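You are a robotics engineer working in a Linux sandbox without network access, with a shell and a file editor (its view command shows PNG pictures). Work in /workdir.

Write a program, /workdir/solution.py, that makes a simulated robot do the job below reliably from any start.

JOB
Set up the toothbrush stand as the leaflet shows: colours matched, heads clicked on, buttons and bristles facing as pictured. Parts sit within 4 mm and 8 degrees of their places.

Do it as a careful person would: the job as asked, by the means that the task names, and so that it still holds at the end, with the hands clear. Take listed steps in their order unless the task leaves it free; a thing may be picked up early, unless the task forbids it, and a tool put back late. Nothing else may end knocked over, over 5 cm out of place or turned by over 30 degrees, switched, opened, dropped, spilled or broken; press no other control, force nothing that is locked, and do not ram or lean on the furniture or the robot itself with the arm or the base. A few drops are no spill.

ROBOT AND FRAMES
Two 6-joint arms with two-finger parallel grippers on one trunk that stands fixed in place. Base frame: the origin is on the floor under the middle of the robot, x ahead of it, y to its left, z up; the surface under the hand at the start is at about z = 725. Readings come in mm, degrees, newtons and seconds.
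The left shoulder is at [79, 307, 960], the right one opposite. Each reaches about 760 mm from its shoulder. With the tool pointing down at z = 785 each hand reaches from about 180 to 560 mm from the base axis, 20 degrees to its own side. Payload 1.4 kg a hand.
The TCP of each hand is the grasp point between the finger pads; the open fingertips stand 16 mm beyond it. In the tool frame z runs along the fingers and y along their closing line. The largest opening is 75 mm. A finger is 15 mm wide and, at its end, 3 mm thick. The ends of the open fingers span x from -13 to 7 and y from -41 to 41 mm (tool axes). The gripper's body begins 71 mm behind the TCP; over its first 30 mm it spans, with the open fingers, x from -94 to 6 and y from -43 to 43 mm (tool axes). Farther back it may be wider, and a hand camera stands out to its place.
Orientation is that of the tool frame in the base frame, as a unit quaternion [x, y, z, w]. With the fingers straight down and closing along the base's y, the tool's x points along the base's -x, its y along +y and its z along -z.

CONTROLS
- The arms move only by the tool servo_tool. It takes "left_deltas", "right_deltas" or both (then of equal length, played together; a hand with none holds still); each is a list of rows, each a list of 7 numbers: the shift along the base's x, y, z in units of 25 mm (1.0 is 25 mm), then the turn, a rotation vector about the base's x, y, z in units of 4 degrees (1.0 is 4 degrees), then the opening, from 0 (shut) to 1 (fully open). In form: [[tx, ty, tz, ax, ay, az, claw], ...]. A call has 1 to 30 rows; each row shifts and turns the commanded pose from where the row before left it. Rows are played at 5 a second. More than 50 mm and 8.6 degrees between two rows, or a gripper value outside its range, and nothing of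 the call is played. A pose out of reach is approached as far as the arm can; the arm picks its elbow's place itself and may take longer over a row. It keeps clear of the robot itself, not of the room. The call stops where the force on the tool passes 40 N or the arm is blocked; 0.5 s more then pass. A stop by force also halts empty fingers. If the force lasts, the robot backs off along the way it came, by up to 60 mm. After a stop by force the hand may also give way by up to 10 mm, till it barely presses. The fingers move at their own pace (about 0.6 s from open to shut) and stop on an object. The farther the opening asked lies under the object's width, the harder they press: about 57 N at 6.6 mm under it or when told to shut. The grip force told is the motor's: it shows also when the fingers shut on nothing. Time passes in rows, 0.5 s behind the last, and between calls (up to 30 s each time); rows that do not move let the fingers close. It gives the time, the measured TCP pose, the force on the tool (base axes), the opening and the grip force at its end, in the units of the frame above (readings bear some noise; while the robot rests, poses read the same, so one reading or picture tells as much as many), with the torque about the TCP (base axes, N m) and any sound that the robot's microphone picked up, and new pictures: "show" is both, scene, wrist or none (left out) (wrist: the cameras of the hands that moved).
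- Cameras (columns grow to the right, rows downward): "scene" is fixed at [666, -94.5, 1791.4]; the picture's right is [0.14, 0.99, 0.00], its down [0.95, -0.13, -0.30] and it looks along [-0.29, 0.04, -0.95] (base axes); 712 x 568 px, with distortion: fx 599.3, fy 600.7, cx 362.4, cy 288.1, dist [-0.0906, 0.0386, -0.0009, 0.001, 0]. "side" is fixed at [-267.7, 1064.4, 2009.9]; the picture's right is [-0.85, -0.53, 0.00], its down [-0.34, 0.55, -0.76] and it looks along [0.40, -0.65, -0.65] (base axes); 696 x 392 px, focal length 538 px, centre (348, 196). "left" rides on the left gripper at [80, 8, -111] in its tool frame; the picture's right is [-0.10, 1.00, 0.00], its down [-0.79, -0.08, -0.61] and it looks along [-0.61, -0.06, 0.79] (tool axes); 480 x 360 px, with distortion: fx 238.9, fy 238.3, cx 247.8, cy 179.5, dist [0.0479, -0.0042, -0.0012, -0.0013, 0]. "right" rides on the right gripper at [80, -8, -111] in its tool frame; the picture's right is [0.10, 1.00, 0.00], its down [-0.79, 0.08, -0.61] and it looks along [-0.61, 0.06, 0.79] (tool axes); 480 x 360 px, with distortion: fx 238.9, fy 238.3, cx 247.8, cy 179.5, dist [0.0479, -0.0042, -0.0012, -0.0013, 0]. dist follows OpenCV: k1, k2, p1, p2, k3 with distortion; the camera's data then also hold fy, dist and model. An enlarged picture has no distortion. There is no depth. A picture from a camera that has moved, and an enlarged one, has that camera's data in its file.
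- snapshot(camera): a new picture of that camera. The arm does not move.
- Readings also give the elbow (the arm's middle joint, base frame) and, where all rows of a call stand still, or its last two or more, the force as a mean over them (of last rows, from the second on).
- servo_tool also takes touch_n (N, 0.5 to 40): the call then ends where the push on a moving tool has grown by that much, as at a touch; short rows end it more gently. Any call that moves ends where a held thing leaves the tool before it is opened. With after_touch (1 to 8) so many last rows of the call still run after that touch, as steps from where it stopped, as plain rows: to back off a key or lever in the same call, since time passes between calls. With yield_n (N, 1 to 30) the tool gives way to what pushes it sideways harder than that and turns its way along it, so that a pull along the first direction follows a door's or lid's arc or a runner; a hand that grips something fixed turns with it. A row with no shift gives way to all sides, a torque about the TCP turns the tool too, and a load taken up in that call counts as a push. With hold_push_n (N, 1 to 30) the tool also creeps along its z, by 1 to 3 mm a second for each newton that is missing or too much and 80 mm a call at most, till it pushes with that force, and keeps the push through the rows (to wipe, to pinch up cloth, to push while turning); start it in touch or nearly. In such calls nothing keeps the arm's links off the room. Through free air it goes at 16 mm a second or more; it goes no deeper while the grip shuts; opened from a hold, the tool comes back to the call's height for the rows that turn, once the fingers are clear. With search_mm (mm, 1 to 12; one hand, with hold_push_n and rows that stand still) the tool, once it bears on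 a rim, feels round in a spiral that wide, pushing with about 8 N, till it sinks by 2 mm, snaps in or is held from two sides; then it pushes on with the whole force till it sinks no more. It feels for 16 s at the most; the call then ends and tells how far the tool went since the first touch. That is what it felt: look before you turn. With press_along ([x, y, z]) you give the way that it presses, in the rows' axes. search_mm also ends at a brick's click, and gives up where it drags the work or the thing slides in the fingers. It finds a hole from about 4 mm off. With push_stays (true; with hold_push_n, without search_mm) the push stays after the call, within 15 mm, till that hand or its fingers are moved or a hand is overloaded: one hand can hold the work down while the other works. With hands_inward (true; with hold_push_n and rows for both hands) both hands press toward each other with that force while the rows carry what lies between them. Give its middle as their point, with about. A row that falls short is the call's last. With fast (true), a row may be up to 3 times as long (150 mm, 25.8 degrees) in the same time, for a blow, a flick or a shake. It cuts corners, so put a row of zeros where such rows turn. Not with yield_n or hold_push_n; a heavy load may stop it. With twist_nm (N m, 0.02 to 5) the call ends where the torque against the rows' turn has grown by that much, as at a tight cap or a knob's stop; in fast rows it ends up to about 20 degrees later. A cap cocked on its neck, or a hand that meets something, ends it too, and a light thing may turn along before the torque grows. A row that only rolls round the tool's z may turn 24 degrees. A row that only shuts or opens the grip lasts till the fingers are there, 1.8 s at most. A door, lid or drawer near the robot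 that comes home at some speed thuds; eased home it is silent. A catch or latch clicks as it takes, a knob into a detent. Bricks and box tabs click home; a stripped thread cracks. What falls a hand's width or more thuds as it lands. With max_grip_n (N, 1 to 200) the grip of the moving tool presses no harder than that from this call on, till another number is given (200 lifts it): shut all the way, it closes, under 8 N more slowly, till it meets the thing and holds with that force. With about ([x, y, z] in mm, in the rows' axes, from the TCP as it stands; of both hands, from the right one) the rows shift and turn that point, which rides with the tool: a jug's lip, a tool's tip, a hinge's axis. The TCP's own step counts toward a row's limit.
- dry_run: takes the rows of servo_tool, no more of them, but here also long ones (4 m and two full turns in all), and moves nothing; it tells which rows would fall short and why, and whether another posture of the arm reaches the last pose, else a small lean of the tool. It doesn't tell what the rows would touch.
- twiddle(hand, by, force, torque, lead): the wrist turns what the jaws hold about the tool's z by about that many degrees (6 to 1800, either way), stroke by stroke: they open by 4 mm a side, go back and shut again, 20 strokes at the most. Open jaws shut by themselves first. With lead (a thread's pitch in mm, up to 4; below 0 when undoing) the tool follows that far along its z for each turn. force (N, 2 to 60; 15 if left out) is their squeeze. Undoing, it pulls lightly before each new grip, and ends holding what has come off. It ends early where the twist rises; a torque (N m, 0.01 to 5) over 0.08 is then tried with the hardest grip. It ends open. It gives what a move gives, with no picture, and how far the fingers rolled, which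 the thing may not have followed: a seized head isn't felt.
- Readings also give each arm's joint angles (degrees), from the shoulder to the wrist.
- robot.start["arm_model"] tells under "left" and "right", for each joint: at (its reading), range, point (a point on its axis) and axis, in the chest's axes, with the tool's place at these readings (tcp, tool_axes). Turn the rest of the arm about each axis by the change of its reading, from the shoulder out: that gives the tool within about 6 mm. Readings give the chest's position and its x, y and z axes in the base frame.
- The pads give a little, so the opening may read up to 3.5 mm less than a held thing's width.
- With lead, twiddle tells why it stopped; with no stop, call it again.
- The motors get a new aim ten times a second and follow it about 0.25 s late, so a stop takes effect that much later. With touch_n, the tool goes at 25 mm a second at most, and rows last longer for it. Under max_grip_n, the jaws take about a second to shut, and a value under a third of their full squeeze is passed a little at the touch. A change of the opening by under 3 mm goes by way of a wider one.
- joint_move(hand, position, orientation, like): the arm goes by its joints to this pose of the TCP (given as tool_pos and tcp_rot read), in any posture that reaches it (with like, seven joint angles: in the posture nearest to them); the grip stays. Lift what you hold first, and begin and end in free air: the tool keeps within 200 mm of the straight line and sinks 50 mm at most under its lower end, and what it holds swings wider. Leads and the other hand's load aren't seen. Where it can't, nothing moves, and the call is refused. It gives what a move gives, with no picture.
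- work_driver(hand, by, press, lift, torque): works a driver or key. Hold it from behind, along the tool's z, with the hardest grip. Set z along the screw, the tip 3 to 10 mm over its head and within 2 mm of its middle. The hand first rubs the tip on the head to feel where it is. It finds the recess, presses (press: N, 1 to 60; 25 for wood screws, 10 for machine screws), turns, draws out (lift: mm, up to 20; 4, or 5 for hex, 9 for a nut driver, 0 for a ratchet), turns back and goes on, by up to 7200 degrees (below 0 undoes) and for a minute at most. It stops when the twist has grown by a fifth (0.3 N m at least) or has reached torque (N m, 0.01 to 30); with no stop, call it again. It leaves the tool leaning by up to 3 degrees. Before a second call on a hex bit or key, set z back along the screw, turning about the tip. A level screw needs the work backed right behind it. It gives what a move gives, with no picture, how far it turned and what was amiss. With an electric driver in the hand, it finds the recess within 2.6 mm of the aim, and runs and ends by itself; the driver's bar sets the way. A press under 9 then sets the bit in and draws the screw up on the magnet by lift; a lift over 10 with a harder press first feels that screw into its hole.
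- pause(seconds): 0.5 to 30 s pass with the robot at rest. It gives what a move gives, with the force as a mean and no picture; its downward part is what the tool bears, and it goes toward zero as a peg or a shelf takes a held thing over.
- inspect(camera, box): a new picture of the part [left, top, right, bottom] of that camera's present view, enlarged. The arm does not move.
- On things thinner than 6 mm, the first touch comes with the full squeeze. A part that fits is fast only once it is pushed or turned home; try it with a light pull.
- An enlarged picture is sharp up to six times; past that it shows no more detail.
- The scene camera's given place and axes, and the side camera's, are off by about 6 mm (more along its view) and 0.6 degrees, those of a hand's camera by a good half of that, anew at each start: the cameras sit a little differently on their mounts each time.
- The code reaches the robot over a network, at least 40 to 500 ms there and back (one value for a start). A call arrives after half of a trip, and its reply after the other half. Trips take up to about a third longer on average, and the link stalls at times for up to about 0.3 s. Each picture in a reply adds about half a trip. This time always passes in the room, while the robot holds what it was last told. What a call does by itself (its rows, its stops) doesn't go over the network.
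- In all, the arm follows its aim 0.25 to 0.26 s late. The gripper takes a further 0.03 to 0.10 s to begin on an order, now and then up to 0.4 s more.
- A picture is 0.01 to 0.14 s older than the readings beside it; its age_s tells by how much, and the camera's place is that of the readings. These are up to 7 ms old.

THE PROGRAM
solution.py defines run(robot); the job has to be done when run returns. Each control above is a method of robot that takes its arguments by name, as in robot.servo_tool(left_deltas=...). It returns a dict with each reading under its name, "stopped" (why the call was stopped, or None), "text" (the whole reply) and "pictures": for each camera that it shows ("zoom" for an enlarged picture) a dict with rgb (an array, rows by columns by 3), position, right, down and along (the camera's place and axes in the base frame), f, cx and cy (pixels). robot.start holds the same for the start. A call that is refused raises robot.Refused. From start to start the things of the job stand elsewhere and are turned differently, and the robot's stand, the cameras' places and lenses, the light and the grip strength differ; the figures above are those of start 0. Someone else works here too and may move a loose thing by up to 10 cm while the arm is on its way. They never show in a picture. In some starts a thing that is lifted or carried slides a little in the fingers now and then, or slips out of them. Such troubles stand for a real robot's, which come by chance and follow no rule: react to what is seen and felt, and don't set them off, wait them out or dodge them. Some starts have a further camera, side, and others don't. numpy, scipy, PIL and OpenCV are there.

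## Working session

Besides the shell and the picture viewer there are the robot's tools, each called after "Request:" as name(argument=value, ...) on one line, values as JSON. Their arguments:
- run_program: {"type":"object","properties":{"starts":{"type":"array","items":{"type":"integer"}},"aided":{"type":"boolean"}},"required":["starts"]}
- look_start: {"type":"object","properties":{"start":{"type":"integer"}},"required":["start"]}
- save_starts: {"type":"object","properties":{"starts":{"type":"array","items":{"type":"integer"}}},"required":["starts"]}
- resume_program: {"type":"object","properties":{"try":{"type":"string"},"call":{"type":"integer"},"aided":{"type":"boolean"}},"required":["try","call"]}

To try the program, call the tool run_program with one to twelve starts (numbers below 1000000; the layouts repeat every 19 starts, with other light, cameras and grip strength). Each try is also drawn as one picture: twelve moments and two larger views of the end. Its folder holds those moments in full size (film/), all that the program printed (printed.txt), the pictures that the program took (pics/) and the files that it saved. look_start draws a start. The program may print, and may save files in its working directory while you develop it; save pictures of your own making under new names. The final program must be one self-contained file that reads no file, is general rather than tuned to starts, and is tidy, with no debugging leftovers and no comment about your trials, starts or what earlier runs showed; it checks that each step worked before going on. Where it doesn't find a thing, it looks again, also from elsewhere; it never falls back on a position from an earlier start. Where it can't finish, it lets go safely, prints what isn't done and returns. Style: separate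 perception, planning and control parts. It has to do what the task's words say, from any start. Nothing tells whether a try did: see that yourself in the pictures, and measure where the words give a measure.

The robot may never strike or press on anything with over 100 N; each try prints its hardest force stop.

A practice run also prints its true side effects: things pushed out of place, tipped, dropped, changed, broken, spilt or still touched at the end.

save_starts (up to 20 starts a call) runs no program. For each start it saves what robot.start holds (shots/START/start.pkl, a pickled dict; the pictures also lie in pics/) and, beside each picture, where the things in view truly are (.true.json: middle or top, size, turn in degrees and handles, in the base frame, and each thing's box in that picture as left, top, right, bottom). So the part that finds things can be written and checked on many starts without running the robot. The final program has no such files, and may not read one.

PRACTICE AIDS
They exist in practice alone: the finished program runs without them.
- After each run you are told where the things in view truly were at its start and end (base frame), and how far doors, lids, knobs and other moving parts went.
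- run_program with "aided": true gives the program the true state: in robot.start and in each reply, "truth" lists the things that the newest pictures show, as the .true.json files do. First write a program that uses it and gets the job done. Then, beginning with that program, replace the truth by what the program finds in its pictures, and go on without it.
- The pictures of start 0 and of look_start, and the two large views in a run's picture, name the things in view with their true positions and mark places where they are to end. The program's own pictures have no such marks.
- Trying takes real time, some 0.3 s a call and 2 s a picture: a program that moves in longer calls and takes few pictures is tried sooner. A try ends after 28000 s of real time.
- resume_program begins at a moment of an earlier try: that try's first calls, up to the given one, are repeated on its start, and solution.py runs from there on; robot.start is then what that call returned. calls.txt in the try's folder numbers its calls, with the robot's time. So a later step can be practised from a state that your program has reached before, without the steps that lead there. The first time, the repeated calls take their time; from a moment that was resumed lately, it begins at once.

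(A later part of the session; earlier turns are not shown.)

```bash
cd /workdir; cat src/10_geometry.py src/20_models.py src/30_belief.py
```

```text
import functools
import itertools

import cv2
import numpy as np
from scipy import ndimage
from scipy.sparse.csgraph import dijkstra
from scipy.spatial import ConvexHull, KDTree
from scipy.spatial.distance import cdist
from scipy.spatial.transform import Rotation

# =====================================================================
# Geometry. Poses are 4 x 4 matrices in mm; a twist is (shift, turn in rad).
# =====================================================================

DEG = np.pi / 180
UP = np.array([0.0, 0.0, 1.0])


def norm(vectors):
    return np.linalg.norm(vectors, axis=-1)


def unit(vectors):
    return vectors / np.maximum(norm(vectors), 1e-9)[..., None]


def wrap(degrees):
    return (degrees + 180) % 360 - 180


def frame(rotation=np.eye(3), position=(0, 0, 0)):
    rotation, position = np.asarray(rotation, float), np.asarray(position, float)
    pose = np.zeros(np.broadcast_shapes(rotation.shape[:-2], position.shape[:-1]) + (4, 4))
    pose[..., :3, :3], pose[..., :3, 3], pose[..., 3, 3] = rotation, position, 1
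    return pose


def shift(x=0.0, y=0.0, z=0.0):
    return frame(position=np.stack(np.broadcast_arrays(x, y, z), -1))


def turn(axis, degrees):
    """Pose turned about axis 'x', 'y' or 'z'; degrees may be an array."""
    angle = np.asarray(degrees, float) * DEG
    i, j = {'x': (1, 2), 'y': (2, 0), 'z': (0, 1)}[axis]
    pose = np.tile(np.eye(4), angle.shape + (1, 1))
    pose[..., i, i] = pose[..., j, j] = np.cos(angle)
    pose[..., j, i], pose[..., i, j] = np.sin(angle), -np.sin(angle)
    return pose


def inverse(pose):
    back = np.swapaxes(pose[..., :3, :3], -1, -2)
    return frame(back, -(back @ pose[..., :3, 3:])[..., 0])


def apply(pose, points):
    """Points (n, 3) carried by one pose or by each of a stack of poses."""
    return points @ np.swapaxes(pose[..., :3, :3], -1, -2) + pose[..., None, :3, 3]


def from_twist(twist):
    return frame(Rotation.from_rotvec(twist[3:]).as_matrix(), twist[:3])


def to_twist(pose):
    return np.r_[pose[:3, 3], Rotation.from_matrix(pose[:3, :3]).as_rotvec()]


def adjoint(pose):
    """Carries a twist from the pose's own axes into those it is given in."""
    rotation = pose[:3, :3]
    matrix = np.zeros((6, 6))
    matrix[:3, :3] = matrix[3:, 3:] = rotation
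    matrix[:3, 3:] = np.cross(pose[:3, 3], rotation.T).T
    return matrix


def gap_between(a, b):
    """Shift (mm) and rotation vector (degrees) from pose a to pose b, in base axes."""
    return b[:3, 3] - a[:3, 3], Rotation.from_matrix(b[:3, :3] @ a[:3, :3].T).as_rotvec() / DEG


def moved(pose, offset=(0, 0, 0), rotation=(0, 0, 0)):
    """The pose shifted, and turned about its own origin, in base axes."""
    spin = Rotation.from_rotvec(np.asarray(rotation, float) * DEG).as_matrix()
    return frame(spin @ pose[..., :3, :3], pose[..., :3, 3] + offset)


def yaw_of(pose):
    return np.arctan2(pose[..., 1, 0], pose[..., 0, 0]) / DEG


def unturned(pose, like):
    """The pose, turned about its own z so as to lie nearest to another."""
    return pose @ turn('z', yaw_of(inverse(pose) @ like))


def lean_of(pose):
    return np.arccos(np.clip(pose[..., 2, 2], -1, 1)) / DEG


def spread(xy, z, lean, yaw):
    """Standard deviations of a twist from mm and degrees."""
    return np.array([xy, xy, z, lean * DEG, lean * DEG, yaw * DEG])


def carried(deviation, pose):
    """The covariance of a twist whose standard deviations are given in the axes of this pose."""
    root = adjoint(pose) * deviation
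    return root @ root.T


# ---------------------------------------------------------------------
# The arms: base yaw, shoulder, elbow, wrist pitch, wrist yaw, roll (degrees)
# ---------------------------------------------------------------------

HANDS = ('left', 'right')
OTHER = {'left': 'right', 'right': 'left'}
ARM_BASE = {'left': np.array([60.0, 300.0, 960.0]), 'right': np.array([60.0, -300.0, 960.0])}
SHOULDER, UPPER_ARM, FOREARM, WRIST, HAND = 20.0, 264.0, (245.0, 60.0), 74.0, (166.3, 44.0)
JOINT_AXES = 'zyyyzx'
JOINT_LOW = np.array([-148, -88, -88, -88, -88, -118])
JOINT_HIGH = np.array([148, 118, 85, 88, 88, 118])
LINKS = [shift(SHOULDER), shift(z=UPPER_ARM), shift(FOREARM[0], 0, FOREARM[1]), shift(WRIST), shift(),
         shift(HAND[0], 0, -HAND[1]) @ turn('y', 90)]


def arm_frames(hand, joints):
    """The frames of the six joints and, last, the tool."""
    pose, frames = frame(position=ARM_BASE[hand]), []
    for index, (axis, link) in enumerate(zip(JOINT_AXES, LINKS)):
        pose = pose @ turn(axis, joints[..., index])
        frames.append(pose)
        pose = pose @ link
    return frames + [pose]


def arm_jacobian(hand, joints):
    """Twist of the tool in its own axes for one radian of each joint."""
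    *frames, tool = arm_frames(hand, joints)
    axes = np.array([pose[:3, 'xyz'.index(axis)] for pose, axis in zip(frames, JOINT_AXES)])
    levers = tool[:3, 3] - np.array([pose[:3, 3] for pose in frames])
    return np.vstack([(np.cross(axes, levers) @ tool[:3, :3]).T, (axes @ tool[:3, :3]).T])


def arm_joints(hand, tool):
    """Joint angles for tool poses, and how far (mm) the wrist is inside its reach."""
    centre = tool[..., :3, 3] - HAND[1] * tool[..., :3, 0] - HAND[0] * tool[..., :3, 2] - ARM_BASE[hand]
    yaw = np.arctan2(centre[..., 1], centre[..., 0]) / DEG
    wrist = turn('z', -yaw) @ tool @ turn('y', -90)
    pitch = np.arctan2(-wrist[..., 2, 0], wrist[..., 0, 0])
    swing = np.arcsin(np.clip(wrist[..., 1, 0], -1, 1))
    roll = np.arctan2(-wrist[..., 1, 2], wrist[..., 1, 1])
    out = norm(centre[..., :2]) - SHOULDER - WRIST * np.cos(pitch)
    up = centre[..., 2] + WRIST * np.sin(pitch)
    span, forearm = np.hypot(out, up), np.hypot(*FOREARM)
    rise = np.arctan2(up, out) + np.arccos(np.clip(
        (UPPER_ARM ** 2 + span ** 2 - forearm ** 2) / (2 * UPPER_ARM * span), -1, 1))
    slope = np.arctan2(FOREARM[1], FOREARM[0]) - np.arctan2(up - UPPER_ARM * np.sin(rise),
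                                                            out - UPPER_ARM * np.cos(rise))
    shoulder = np.pi / 2 - rise
    joints = np.stack([yaw * DEG, shoulder, slope - shoulder, pitch - slope, swing, roll], -1) / DEG
    return wrap(joints), UPPER_ARM + forearm - span


def tool_pose(position, heading, tilt):
    """Fingers down, leaning forward by tilt toward the heading, closing level."""
    return frame((turn('z', heading) @ turn('y', 180 - np.asarray(tilt)))[..., :3, :3], position)


# =====================================================================
# Models: every thing is a list of convex solids in its own frame, with the
# origin in the middle of its foot, z up and the front toward -y.
# =====================================================================

TABLE_Z = 725.0
COLOURS = ('green', 'orange', 'purple')


class Solid:
    """A convex solid of one colour. The outline of a traced one is matched in pictures."""

    def __init__(self, colour, points, traced=True):
        hull = ConvexHull(points)
        self.colour, self.traced = colour, traced
        self.points = np.asarray(points, float)[hull.vertices]
        self.planes = np.unique(hull.equations.round(4), axis=0)
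        self.centre = (self.points.min(0) + self.points.max(0)) / 2
        self.radius = norm(self.points - self.centre).max()

    def cloud(self):
        """Points all over the surface, some millimetres apart."""
        spacing, points = np.clip(self.radius / 22, 5, 12), [self.points]
        for a, b, c in self.points[ConvexHull(self.points).simplices]:
            u, v = np.meshgrid(*[np.linspace(0, 1, int(1.5 * norm(end - a) / spacing) + 2) for end in (b, c)])
            points.append(a + np.c_[u[u + v < 1.001], v[u + v < 1.001]] @ [b - a, c - a])
        points = np.vstack(points)
        return points[np.unique((points / spacing).round(), axis=0, return_index=True)[1]]

    def bounds(self):
        """A few planes that enclose the solid."""
        if len(self.planes) <= 26:
            return self.planes
        normals = unit(np.array([n for n in itertools.product((-1, 0, 1), repeat=3) if any(n)], float))
        return np.c_[normals, -(normals @ self.points.T).max(1)]

    def entry(self, origin, rays):
        """Where each unit ray from the origin enters the solid; inf where it misses."""
        depth = np.full(len(rays), np.inf)
        offset = self.centre - origin
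        near = offset @ offset - (rays @ offset) ** 2 < self.radius ** 2
        if near.any():
            slope = rays[near] @ self.planes[:, :3].T
            reach = -(self.planes[:, :3] @ origin + self.planes[:, 3]) / np.where(slope == 0, 1e-9, slope)
            enter = np.where(slope < 0, reach, -np.inf).max(1)
            leave = np.where(slope >= 0, reach, np.inf).min(1)
            depth[near] = np.where((enter < leave) & (enter > 0), enter, np.inf)
        return depth


def lathe(colour, profile, pose=np.eye(4), traced=True):
    """Solid of revolution from (radius, height) pairs."""
    angles = np.linspace(0, 2 * np.pi, 48 if traced else 12, endpoint=False)
    rims = [np.c_[radius * np.cos(angles), radius * np.sin(angles), np.full(len(angles), z)]
            for radius, z in profile]
    return Solid(colour, apply(pose, np.vstack(rims)), traced)


def block(colour, xs, ys, zs, traced=True):
    return Solid(colour, np.array(list(itertools.product(xs, ys, zs)), float), traced)


def plate(colour, length, width, bottom, top, bevel):
    cuts = ((bevel, 0, bevel), (0, bevel, bevel), (bevel, bevel, 0))
    return Solid(colour, np.array([(sx * (length / 2 - dx), sy * (width / 2 - dy), z) for dx, dy, dz in cuts
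                                   for sx in (-1, 1) for sy in (-1, 1) for z in (bottom + dz, top - dz)]))


def facing_front(z):
    """Pose whose z points to the front at this height."""
    return shift(z=z) @ turn('x', 90)


SOCKET_X = {'green': -117.5, 'orange': -62.5, 'purple': -7.5, 'white': 47.5}
PEG_X, STAND_FLOOR, RIM_TOP, SOCKET_TOP, PEG_TOP = 112.5, 12.0, 17.0, 35.0, 60.0
HOLDER_X, HOLDER_FLOOR, HOLDER_TOP = (-65.0, 0.0, 65.0), 6.0, 20.0
RACK_X, RACK_Y, RACK_FLOOR, RACK_TOP = (-50.0, 0.0, 50.0), 27.5, 8.0, 22.0
SHOULDER_Z, NECK_Z, HANDLE_TOP, BUTTON_Z = 122.0, 130.0, 148.0, 81.4


def stand_solids():
    sockets = [lathe(colour, [(radius, STAND_FLOOR), (radius, SOCKET_TOP)], shift(x))
               for (colour, x), radius in zip(SOCKET_X.items(), (18.7, 18.7, 18.7, 19.2))]
    return [plate('slate', 305, 80, 0, STAND_FLOOR, 1.5), *sockets,
            lathe('slate', [(33, STAND_FLOOR), (33, RIM_TOP)], shift(PEG_X), traced=False),
            lathe('steel', [(6, STAND_FLOOR), (6, PEG_TOP)], shift(PEG_X), traced=False)]


def holder_solids():
    cups = [lathe('white', [(19, 4), (19, HOLDER_TOP)], shift(x), traced=False) for x in HOLDER_X]
    return [plate('white', 200, 70, 1, 4, 0.5), *cups]


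def rack_solids():
    pegs = [lathe('white', [(2.5, RACK_FLOOR), (2.5, RACK_TOP)], shift(x, y), traced=False)
            for x in RACK_X for y in (-RACK_Y, RACK_Y)]
    return [plate('sky', 150, 100, RACK_FLOOR - 3, RACK_FLOOR, 1), *pegs]


def handle_solids(colour):
    return [lathe(colour, [(13.5, 0), (13.5, 90), (12, 110.5), (9.4, SHOULDER_Z)]),
            lathe('white', [(5, SHOULDER_Z), (5, NECK_Z - 1), (4, NECK_Z)]),
            lathe('steel', [(1.9, NECK_Z), (1.9, HANDLE_TOP)], traced=False),
            lathe('white', [(5.25, 13.4), (5.25, 14.2)], facing_front(BUTTON_Z))]


def ring_solids(colour):
    return [lathe(colour, [(9, 0), (9, 8)])]


def head_solids():
    return [lathe('white', [(7.1, 0), (6.45, 21), (3.9, 32.4)]), lathe('white', [(3.9, 32.4), (3.1, 70.3)]),
            lathe('white', [(6.3, -1), (6.3, 4.2)], facing_front(64.2)),
            lathe('bristle', [(6.1, 4.2), (6.1, 12.7)], facing_front(64.2))]


def dispenser_solids():
    return [lathe('white', [(14, 0), (14, 33)]), lathe('teal', [(14, 33), (14, 43)]),
            lathe('white', [(14, 43), (14, 95), (12, 98)]), lathe('teal', [(12, 98), (12, 107.5), (9.2, 116)])]


def beaker_solids():
    return [lathe('yellow', [(28, 0), (23.8, 75), (23, 76)])]


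def leaflet_solids():
    return [Solid('white', np.array([(x, y, z) for x in (-210, 210) for y, z in ((0, 0), (193, 0), (135, 265))]), False)]


def finger_solids(side, offset=0.0):
    """One finger in the tool's axes with its pad at y = side * offset."""
    def piece(sections, traced):
        return Solid('dark', np.array([(x, side * (y + offset), z) for z, xs, ys in sections for x in xs for y in ys]),
                     traced)

    knuckle, middle = (-12, (-31, 6.5), (0, 6.7)), (-40, (-58, 6.5), (1.8, 18.5))
    return [piece([(16, (-3.5, 5.5), (0.3, 2.3)), (14.5, (-6, 6.5), (0, 3)), knuckle], True),
            piece([knuckle, middle], False),
            piece([middle, (-53, (-90, 6.5), (2.6, 24)), (-66, (-94, 6.5), (3, 24))], False)]


def hand_solids(hand):
    """The gripper without its fingers, and the camera on its stalk, in the tool's axes."""
    y = 8 if hand == 'left' else -8
    camera = apply(shift(80, y, -111) @ turn('y', -38), np.array(list(itertools.product((-13, 13), (-13, 13), (-22, 6)))))
    return [block('dark', (-94, 8), (-43, 43), (-101, -66), traced=False),
            block('dark', (-98, -14), (-30, 30), (-200, -101), traced=False),
            block('dark', (-14, 66), (min(y, 0) - 6, max(y, 0) + 6), (-128, -106), traced=False),
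            Solid('dark', camera, False)]


FINGER_SOLIDS = {side: finger_solids(side) for side in (-1, 1)}


def placed_fingers(tool, opening):
    return [(solid, tool @ shift(y=side * opening / 2)) for side, solids in FINGER_SOLIDS.items() for solid in solids]


# Upper arm, forearm and wrist, each with the number of the joint frame that carries it.
ARM_SOLIDS = [(1, block('dark', (-38, 38), (-45, 45), (-30, 300), traced=False)),
              (2, block('dark', (-35, 280), (-42, 42), (20, 98), traced=False)),
              (3, block('dark', (-35, 112), (-38, 38), (-32, 98), traced=False))]
BEAM = block('dark', (90, 152), (-432, 432), (798, 862), traced=False)      # the front of what carries the arms


# =====================================================================
# Perception, part 1: one Kalman filter over the errors of the arms and the
# cameras and over the poses of all things.
# =====================================================================


class Node:
    """A frame that hangs on a parent (None: the room) and may have solids."""

    def __init__(self, name, local, parent=None, solids=()):
        self.name, self.local, self.parent, self.solids = name, local, parent, list(solids)
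        self.slots = None

    @property
    def pose(self):
        return self.local if self.parent is None else self.parent.pose @ self.local

    def jacobian(self, size):
        """Twist of this frame, in its own axes, for a change of each state."""
        matrix = np.zeros((6, size))
        if self.parent is not None:
            matrix += adjoint(inverse(self.local)) @ self.parent.jacobian(size)
        if self.slots is not None:
            matrix[:, self.slots] += np.eye(6)
        return matrix

    def correct(self, change):
        self.local = self.local @ from_twist(change)

    @property
    def root(self):
        return self if self.parent is None else self.parent.root

    def rides_on(self, node):
        return self is node or (self.parent is not None and self.parent.rides_on(node))


class Hand(Node):
    """The true tool frame. Its states are the joints' offsets, a steady error and a drifting error in base
    axes, and the play of the base joint."""

    DEVIATION = np.r_[np.full(6, 1.6 * DEG), spread(6.5, 6.5, 0.6, 0.6), spread(1.6, 1.6, 0.25, 0.25), 0.1 * DEG]

    def __init__(self, name, reading):
        super().__init__(name, reading, solids=hand_solids(name))
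        self.errors, self.reading, self.opening, self.held = np.zeros(len(self.DEVIATION)), reading, 0.0, None

    def _bend(self, joints):
        """How far the joints truly are from what their motors read."""
        pitch, bend = joints[..., 1:4].sum(-1) * DEG, np.zeros(joints.shape) + self.errors[:6] / DEG
        bend[..., 0] += self.errors[18] / DEG
        bend[..., 3] += 0.8 * np.cos(pitch)
        bend[..., 4] -= 0.84 * np.sin(pitch) * np.sin(joints[..., 4] * DEG)
        return bend

    def frames_at(self, joints):
        """The true frames of the links and, last, of the tool at these motor readings."""
        error = self.errors[6:12] + self.errors[12:18]
        return [moved(pose, error[:3], error[3:] / DEG) for pose in arm_frames(self.name, joints + self._bend(joints))]

    def joints_for(self, poses):
        """What the motors must read for the tool to be truly at these poses; nan where it is out of reach."""
        error = self.errors[6:12] + self.errors[12:18]
        joints, slack = arm_joints(self.name, moved(poses, -error[:3], -error[3:] / DEG))
        joints = joints - self._bend(joints - self._bend(joints))
        return np.where(slack[..., None] > 0, joints, np.nan)

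    @property
    def joints(self):
        return arm_joints(self.name, self.reading)[0]

    def jacobian(self, size):
        joints = arm_jacobian(self.name, self.joints + self._bend(self.joints))
        base = adjoint(frame(self.local[:3, :3].T))
        matrix = np.zeros((6, size))
        matrix[:, self.slots] = np.hstack([joints, base, base, joints[:, :1]])
        return matrix

    def correct(self, change):
        self.errors = self.errors + change
        self.local = self.frames_at(self.joints)[-1]

    def take_reading(self, reading, belief):
        offset, rotation = gap_between(self.reading, reading)
        self.reading = reading
        way = norm(offset) + 3 * norm(rotation)
        keep = np.ones(len(self.errors))
        if way > 0.6:
            keep[12:18], keep[18] = np.exp(-way / 400), np.exp(-way / 1.5)
        belief.fade(self, keep, self.DEVIATION)
        self.correct((keep - 1) * self.errors)

    def fingers(self):
        return finger_solids(-1, self.opening / 2) + finger_solids(1, self.opening / 2)

    def placed(self, joints=None, opening=None):
        """All solids of this arm with their poses, as it is now or at other readings."""
        frames = self.frames_at(self.joints if joints is None else joints)
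        return ([(solid, frames[link]) for link, solid in ARM_SOLIDS] + [(solid, frames[-1]) for solid in self.solids]
                + placed_fingers(frames[-1], self.opening if opening is None else opening))


class Belief:
    def __init__(self):
        self.nodes, self.covariance = [], np.zeros((0, 0))

    def add(self, node, deviation):
        size = len(self.covariance)
        node.slots = np.arange(size, size + len(deviation))
        self.covariance = np.pad(self.covariance, (0, len(deviation)))
        self.nodes.append(node)
        self.loosen(node, deviation)
        return node

    def loosen(self, node, deviation):
        """Adds doubt, given as standard deviations or as a covariance."""
        self.covariance[np.ix_(node.slots, node.slots)] += deviation if deviation.ndim == 2 else np.diag(deviation ** 2)

    def fade(self, node, keep, deviation):
        """Keeps only a share of what is known of each of the node's states."""
        self.covariance[node.slots, :] *= keep[:, None]
        self.covariance[:, node.slots] *= keep
        self.loosen(node, deviation * np.sqrt(1 - keep ** 2))

    def reset(self, node, parent, local, deviation):
        """Forgets all that was known of a node and starts it anew."""
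        node.parent, node.local = parent, local
        self.fade(node, np.zeros(6), np.zeros(6))
        self.loosen(node, deviation)

    def relative(self, node, reference):
        """Pose of the node in the reference's frame (None: the room), with its Jacobian."""
        size = len(self.covariance)
        if reference is None:
            return node.pose, node.jacobian(size)
        pose = inverse(reference.pose) @ node.pose
        return pose, node.jacobian(size) - adjoint(inverse(pose)) @ reference.jacobian(size)

    def doubt(self, node, reference):
        jacobian = self.relative(node, reference)[1]
        return jacobian @ self.covariance @ jacobian.T

    def hang(self, node, parent, change=np.eye(4)):
        """From now on the node moves with this parent; it stays where it is, but for a change in its own axes."""
        local, jacobian = self.relative(node, parent)
        node.parent, node.local, jacobian = parent, local @ change, adjoint(inverse(change)) @ jacobian
        self.covariance[node.slots, :] = jacobian @ self.covariance
        self.covariance[:, node.slots] = self.covariance @ jacobian.T

    def update(self, jacobian, information, pull):
        """Takes in a measurement of jacobian @ state, given as information and information @ value."""
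        shared = self.covariance @ jacobian.T
        gain = shared @ np.linalg.inv(np.eye(len(pull)) + information @ jacobian @ shared)
        change = gain @ pull
        self.covariance -= gain @ information @ shared.T
        self.covariance = (self.covariance + self.covariance.T) / 2
        for node in self.nodes:
            node.correct(change[node.slots])

    def pin(self, node, reference, pose, deviation):
        """Takes in that the node lies at this pose in the reference's frame."""
        now, jacobian = self.relative(node, reference)
        information = np.diag(1 / np.square(deviation))
        self.update(jacobian, information, information @ to_twist(inverse(now) @ pose))
```

```bash
cd /workdir; cat src/40_vision.py
```

```text
# =====================================================================
# Perception, part 2: colours in a picture, and outlines matched to it.
# =====================================================================

# Colours as (log red/green, log blue/green, log brightness) against the table's wood: mean, deviation.
PALETTE = {
    'wood': ((0.005, -0.005, -0.06), (0.03, 0.04, 0.2)),
    'green': ((-0.52, -0.08, -0.6), (0.12, 0.08, 0.33)),
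    'orange': ((0.34, -0.31, -0.55), (0.08, 0.11, 0.33)),
    'purple': ((0.09, 0.63, -0.6), (0.06, 0.11, 0.33)),
    'yellow': ((0.0, -0.41, -0.2), (0.04, 0.08, 0.28)),
    'teal': ((-0.59, 0.35, -0.26), (0.1, 0.045, 0.22)),
    'blue': ((-0.5, 0.55, -0.8), (0.13, 0.08, 0.42)),
    'white': ((-0.12, 0.19, 0.05), (0.035, 0.045, 0.27)),
    'sky': ((-0.275, 0.3, 0.02), (0.03, 0.03, 0.17)),
    'slate': ((-0.16, 0.26, -0.62), (0.028, 0.04, 0.22)),
    'black': ((-0.1, 0.18, -1.25), (0.04, 0.06, 0.33)),
}
# Mixtures of those, and which one stands for a solid's colour when it may lie in the shade.
MIXTURES = {'dark': ('slate', 'black'), 'grey': ('white', 'slate', 'black'), 'bristle': ('blue', 'white'),
            'tufts': ('blue', 'white', 'slate', 'black'), 'tube': ('teal', 'white', 'slate')}
SHADED = {'slate': 'dark', 'white': 'grey', 'bristle': 'tufts'}


def colour_features(rgb):
    logs = np.log(np.asarray(rgb, np.float32) + 6)
    red, green, blue = logs[..., 0], logs[..., 1], logs[..., 2]
    return np.stack([red - green, blue - green, (red + green + blue) / 3], -1)


def wood_colour(pictures):
    """The commonest warm colour in the pictures: the table, which serves as the white balance."""
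    features = np.vstack([colour_features(picture['rgb'][::4, ::4]).reshape(-1, 3) for picture in pictures])
    warm = features[(features[:, 0] - features[:, 1] > 0.24) & (features[:, 2] > 4.0)]
    if not len(warm):
        return None
    colour = np.median(warm, 0)
    for _ in range(5):
        colour = np.median(warm[np.argsort(norm((warm - colour) * (1, 1, 0.1)))[:len(warm) // 2 + 1]], 0)
    return colour


def picture_pose(picture):
    axes = np.column_stack([picture['right'], picture['down'], picture['along']])
    return frame(Rotation.from_matrix(axes).as_matrix(), picture['position'])


def sample(image, pixels):
    """Bilinear samples of an image at an array (..., 2) of pixels."""
    flat = pixels.reshape(-1, 2).astype(np.float32)
    rows = np.resize(flat, (len(flat) // 1024 + 1, 1024, 2))
    values = cv2.remap(image, rows, None, cv2.INTER_LINEAR, borderMode=cv2.BORDER_REPLICATE)
    return values.reshape(-1, *image.shape[2:])[:len(flat)].reshape(pixels.shape[:-1] + image.shape[2:])


class View:
    """A picture without distortion, with each pixel's share in each colour."""

    def __init__(self, picture, camera, wood):
        self.camera, self.focal = camera, float(picture['f'])
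        self.centre = np.array([picture['cx'], picture['cy']]) - 0.5
        self.rgb = picture['rgb'].astype(np.float32)
        self.size = np.array(self.rgb.shape[1::-1])
        valid = np.ones(self.rgb.shape[:2], np.float32)
        if picture.get('dist') is not None:
            lens, ideal = (np.array([[self.focal, 0, self.centre[0]], [0, fy, self.centre[1]], [0, 0, 1]])
                           for fy in (picture['fy'], self.focal))
            maps = cv2.initUndistortRectifyMap(lens, np.array(picture['dist'], float), None, ideal,
                                               tuple(map(int, self.size)), cv2.CV_32FC1)
            self.rgb = cv2.remap(self.rgb, *maps, cv2.INTER_CUBIC, borderMode=cv2.BORDER_REPLICATE).clip(0, 255)
            valid = cv2.remap(valid, *maps, cv2.INTER_NEAREST)
        self.inland = cv2.erode(valid, np.ones((9, 9), np.uint8), borderValue=0)
        self.features = colour_features(cv2.GaussianBlur(self.rgb, (0, 0), 0.7)) - wood.astype(np.float32)
        likelihood = {name: (1 + np.square((self.features - np.float32(mean)) / np.float32(deviation)).sum(-1) / 8)
                      ** -5.5 / np.float32(np.prod(deviation)) for name, (mean, deviation) in PALETTE.items()}
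        total = sum(likelihood.values()) + 0.5
        self.share = {name: value / total for name, value in likelihood.items()}
        self.share.update({name: sum(self.share[part] for part in parts) for name, parts in MIXTURES.items()})

    def project(self, points):
        return self.centre + self.focal * points[..., :2] / np.maximum(points[..., 2:], 1)

    def rays(self, pixels):
        flat = (pixels - self.centre) / self.focal
        return unit(np.concatenate([flat, np.ones(flat.shape[:-1] + (1,))], -1))

    def contains(self, pixels):
        return sample(self.inland, pixels.clip(-1, 2000)) > 0.5

    def silhouette(self, solid, pose):
        """The outline of a solid as a convex polygon; None if it reaches behind the camera."""
        seen = apply(pose, solid.points)
        return cv2.convexHull(self.project(seen).astype(np.float32)) if seen[:, 2].min() > 10 else None

    def mask(self, placed):
        """The pixels that these solids cover."""
        image = np.zeros(self.rgb.shape[:2], np.uint8)
        for solid, pose in placed:
            if (polygon := self.silhouette(solid, pose)) is not None:
                cv2.fillConvexPoly(image, polygon.round().astype(np.int32), 1)
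        return image

    def blobs(self, colour, hidden):
        """The largest patches of one colour, as convex polygons."""
        image = ((self.share[colour] > 0.5) & (hidden == 0) & (self.inland > 0)).astype(np.uint8)
        contours = cv2.findContours(image, cv2.RETR_LIST, cv2.CHAIN_APPROX_SIMPLE)[0]
        hulls = [cv2.convexHull(contour).astype(np.float32) for contour in contours
                 if cv2.contourArea(contour, oriented=True) < -8]
        return sorted(hulls, key=cv2.contourArea)[::-1][:30]

    def motion(self, pose, points):
        """How the pixels of a thing's points move with its twist: (n, 2, 6)."""
        seen = apply(pose, points)
        lens = np.zeros((len(points), 2, 3))
        lens[:, 0, 0] = lens[:, 1, 1] = 1
        lens[:, :, 2] = -seen[:, :2] / seen[:, 2:]
        linear = lens * (self.focal / seen[:, 2])[:, None, None] @ pose[:3, :3]
        return np.concatenate([linear, np.cross(points[:, None], linear)], -1)


def first_hits(rays, placed):
    """For rays from the camera: depth and index of the nearest of (solid, pose in the camera's frame)."""
    depth, index = np.full(len(rays), np.inf), np.full(len(rays), -1)
    for number, (solid, pose) in enumerate(placed):
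        entry = solid.entry(-pose[:3, 3] @ pose[:3, :3], rays @ pose[:3, :3])
        nearer = entry < depth
        depth[nearer], index[nearer] = entry[nearer], number
    return depth, index


class Outline:
    """Points on the visible outline of a thing, with outward normals and the colour inside."""

    def __init__(self, view, solids, pose, others):
        placed = [(solid, pose) for solid in solids] + others
        pieces = [piece for number, solid in enumerate(solids)
                  if solid.traced and (piece := self._trace(view, solid, pose, number)) is not None]
        if not pieces:
            self.points = np.zeros((0, 3))
            return
        points, normals, owner, inset, pitch = (np.concatenate(column) for column in zip(*pieces))
        seen = apply(pose, points)
        pixels, step = view.project(seen), normals * inset[:, None]
        depth, hit = first_hits(view.rays(np.vstack([pixels - step, pixels + step])), placed)
        inner, outer = np.split(hit, 2)
        colours = np.array([solid.colour for solid, _ in placed] + ['nothing'])
        covered = (outer >= len(solids)) & (depth[len(points):] < norm(seen) - 4)
        inside, outside = colours[owner], colours[outer]
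        keep = (inner == owner) & (outside != inside) & ~covered
        keep &= ~(np.isin(inside, list(SHADED)) & np.isin(outside, ('dark', 'bristle')))
        keep &= ~((inside == 'bristle') & np.isin(outside, list(SHADED)))
        self.points, self.normals, self.inset, self.pitch = points[keep], normals[keep], inset[keep], pitch[keep]
        self.owner, self.rough = owner[keep], np.where(inside[keep] == 'bristle', 0.35, 0.08)
        self.colours = np.array([own if beside in SHADED else SHADED.get(own, own)
                                 for own, beside in zip(inside[keep], outside[keep])])

    @staticmethod
    def _trace(view, solid, pose, number):
        seen = apply(pose, solid.points)
        if seen[:, 2].min() < 10:
            return None
        pixels = view.project(seen)
        order = cv2.convexHull(pixels.astype(np.float32), returnPoints=False).ravel()
        corners, ends = pixels[order], np.roll(order, -1)
        sides = pixels[ends] - corners
        lengths = norm(sides)
        thickness = 2 * cv2.contourArea(corners.astype(np.float32)) / lengths.sum()
        spacing = np.clip(min(lengths.sum(), 1500) / 120, 2, None)
        along = np.arange(spacing / 2, lengths.sum(), spacing)
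        side = np.searchsorted(np.cumsum(lengths), along)
        part = (along - (np.cumsum(lengths) - lengths)[side]) / lengths[side]
        first, last = order[side], ends[side]
        part = part * seen[first, 2] / (part * seen[first, 2] + (1 - part) * seen[last, 2])
        points = solid.points[first] + part[:, None] * (solid.points[last] - solid.points[first])
        normals = unit(sides[side]) @ [[0, -1], [1, 0]]
        seen = apply(pose, points)
        keep = view.contains(view.project(seen))
        if thickness < 1.2 or not keep.any():
            return None
        count = keep.sum()
        return (points[keep], normals[keep], np.full(count, number),
                np.full(count, np.clip(0.5 * thickness, 1.3, 3.0)), spacing * seen[keep, 2] / view.focal)

    def __len__(self):
        return len(self.points)

    def shares(self, view, pixels):
        """Each point's own colour's share at pixels (n, ..., 2)."""
        values = np.zeros(pixels.shape[:-1], np.float32)
        for colour in set(self.colours):
            chosen = self.colours == colour
            values[chosen] = sample(view.share[colour], pixels[chosen])
        return values

    def sides(self, view, pixels, least=0.0):
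        """The share of its own colour just inside and just outside each point, at pixels (n, k, 2)."""
        step = (self.normals * np.maximum(self.inset, least)[:, None])[:, None]
        return self.shares(view, pixels - step), self.shares(view, pixels + step)

    def edges(self, view, pixels, reach):
        """The best edge near each pixel along its normal: offset and quality from 0 to 1."""
        offsets = np.arange(-2 * reach - 3, 2 * reach + 3.1, 0.5)
        line = pixels[:, None] + offsets[:, None] * self.normals[:, None]
        across = (self.normals @ [[0, 1], [-1, 0]])[:, None]
        profile = sum(sample(view.rgb, line + side * across) for side in (-0.8, 0, 0.8)) / 3
        slope = 2 * ndimage.gaussian_filter1d(profile, 1.5, axis=1, order=1)
        strength = np.sqrt(np.square(slope).sum(-1) - 0.6 * np.square(slope.sum(-1)) / 3)
        before, middle, after = strength[:, :-2], strength[:, 1:-1], strength[:, 2:]
        inside, outside = self.sides(view, line[:, 1:-1])
        quality = ((middle > before) & (middle >= after)) * middle ** 2 / (middle ** 2 + 6) \
            * np.sqrt((inside * (1 - 0.95 * outside)).clip(0, 1))
        best = (quality * np.sqrt(middle) * np.exp(-0.5 * (offsets[1:-1] / reach) ** 2)).argmax(1)
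        at = np.arange(len(best)), best
        fine = 0.25 * (before[at] - after[at]) / np.minimum(before[at] - 2 * middle[at] + after[at], -1e-6)
        return offsets[1:-1][best] + fine.clip(-0.25, 0.25), quality[at]


class Match:
    """A thing's outline fitted to a view, starting from its expected pose in the camera's frame.

    twist is the correction to that pose, information what the view tells of it, support the share of the
    visible outline that was found, and filled the share that has the thing's colour inside."""

    def __init__(self, view, solids, pose, doubt, others):
        self.twist, self.information, self.support, self.count = np.zeros(6), np.zeros((6, 6)), 0.0, 0
        self.pull, self.surprise, self.filled, self.found = np.zeros(6), 0.0, 0.0, np.zeros(0, bool)
        outline = Outline(view, solids, pose, others)
        if len(outline) < 8:
            return
        prior = np.linalg.inv(doubt + np.diag(spread(0.02, 0.02, 0.01, 0.01) ** 2))
        slide, blur = self._slide(view, outline, pose, doubt)
        for round_, reach in enumerate((np.clip(blur, 2.5, 12), np.clip(blur / 2, 2, 6), 2.0, 1.5)):
            now = pose @ from_twist(self.twist)
            if round_ in (1, 3):
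                outline = Outline(view, solids, now, others)
                if len(outline) < 8:
                    self.count = 0
                    return
            self._fit(view, outline, now, prior, slide if round_ == 0 else np.zeros(2), reach)
        self.outline, self.surprise = outline, self.twist @ prior @ self.twist
        self.certain = self.count >= 60 or (blur < 2 and norm(slide) < 4)

    def blurred(self, deviation):
        """Information and pull with the model's own error taken into account."""
        share = np.linalg.inv(np.eye(6) + self.information * deviation ** 2)
        return share @ self.information, share @ self.pull

    @staticmethod
    def _slide(view, outline, pose, doubt):
        """The shift of the whole outline that fits best, and how much it may still be out of shape."""
        motion = view.motion(pose, outline.points)
        common = motion.mean(0)
        scatter = common @ doubt @ common.T + np.eye(2)
        rest = np.einsum('ni,nij->nj', outline.normals, motion - common)
        blur = 1.5 * np.sqrt(np.percentile(np.einsum('ni,ij,nj->n', rest, doubt, rest), 80))
        pixels = view.project(apply(pose, outline.points))
        slide, span = np.zeros(2), np.minimum(3.5 * np.sqrt(np.diag(scatter)), 150)
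        while True:
            step = max(1.0, span.max() / 16)
            slides = slide + np.stack(np.meshgrid(*[np.arange(-(s // step), s // step + 1) * step for s in span]),
                                      -1).reshape(-1, 2)
            inside, outside = outline.sides(view, pixels[:, None] + slides, 0.7 * max(step, blur))
            score = (inside - outside).mean(0)
            score -= 0.008 * np.einsum('ni,ij,nj->n', slides, np.linalg.inv(scatter), slides)
            slide = slides[score.argmax()]
            if step <= 1.5:
                return slide, blur
            span = np.full(2, 1.5 * step)

    def _fit(self, view, outline, now, prior, slide, reach):
        seen = apply(now, outline.points)
        offsets, quality = outline.edges(view, view.project(seen) + slide, reach)
        rows = np.einsum('ni,nij->nj', outline.normals, view.motion(now, outline.points))
        wanted = offsets + outline.normals @ slide + rows @ self.twist
        rows = np.c_[rows, np.ones(len(rows))]                  # the last unknown: how far all edges swell
        noise = np.hypot(0.3, outline.rough * view.focal / seen[:, 2])
        weight = quality * np.minimum(outline.pitch / 8, 1) / noise ** 2
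        prior = np.pad(prior, (0, 1))
        prior[6, 6] = 1 / (0.3 ** 2 + (0.12 * view.focal / seen[:, 2].mean()) ** 2)
        miss = offsets
        for scale in np.geomspace(2 * reach, max(reach / 2, 0.7), 6):
            trust = weight / (1 + (miss / np.maximum(scale, 1.5 * noise)) ** 2) ** 2
            normal, pull = rows.T * trust @ rows, rows.T * trust @ wanted
            solution = np.linalg.solve(normal + prior, pull)
            miss = wanted - rows @ solution
        swell = normal[:6, 6] / (normal[6, 6] + prior[6, 6])
        self.twist = solution[:6]
        self.information, self.pull = normal[:6, :6] - np.outer(swell, normal[6, :6]), pull[:6] - swell * pull[6]
        self.found = (quality > 0.25) & (np.abs(miss) < np.maximum(1.2, 3 * noise))
        inside, outside = outline.sides(view, view.project(seen)[:, None])
        self.count = (self.found | (np.minimum(inside, outside)[:, 0] < 0.5)).sum()
        self.filled = inside.mean()
        self.support, self.miss = self.found.sum() / max(self.count, 1), miss + solution[6]
```

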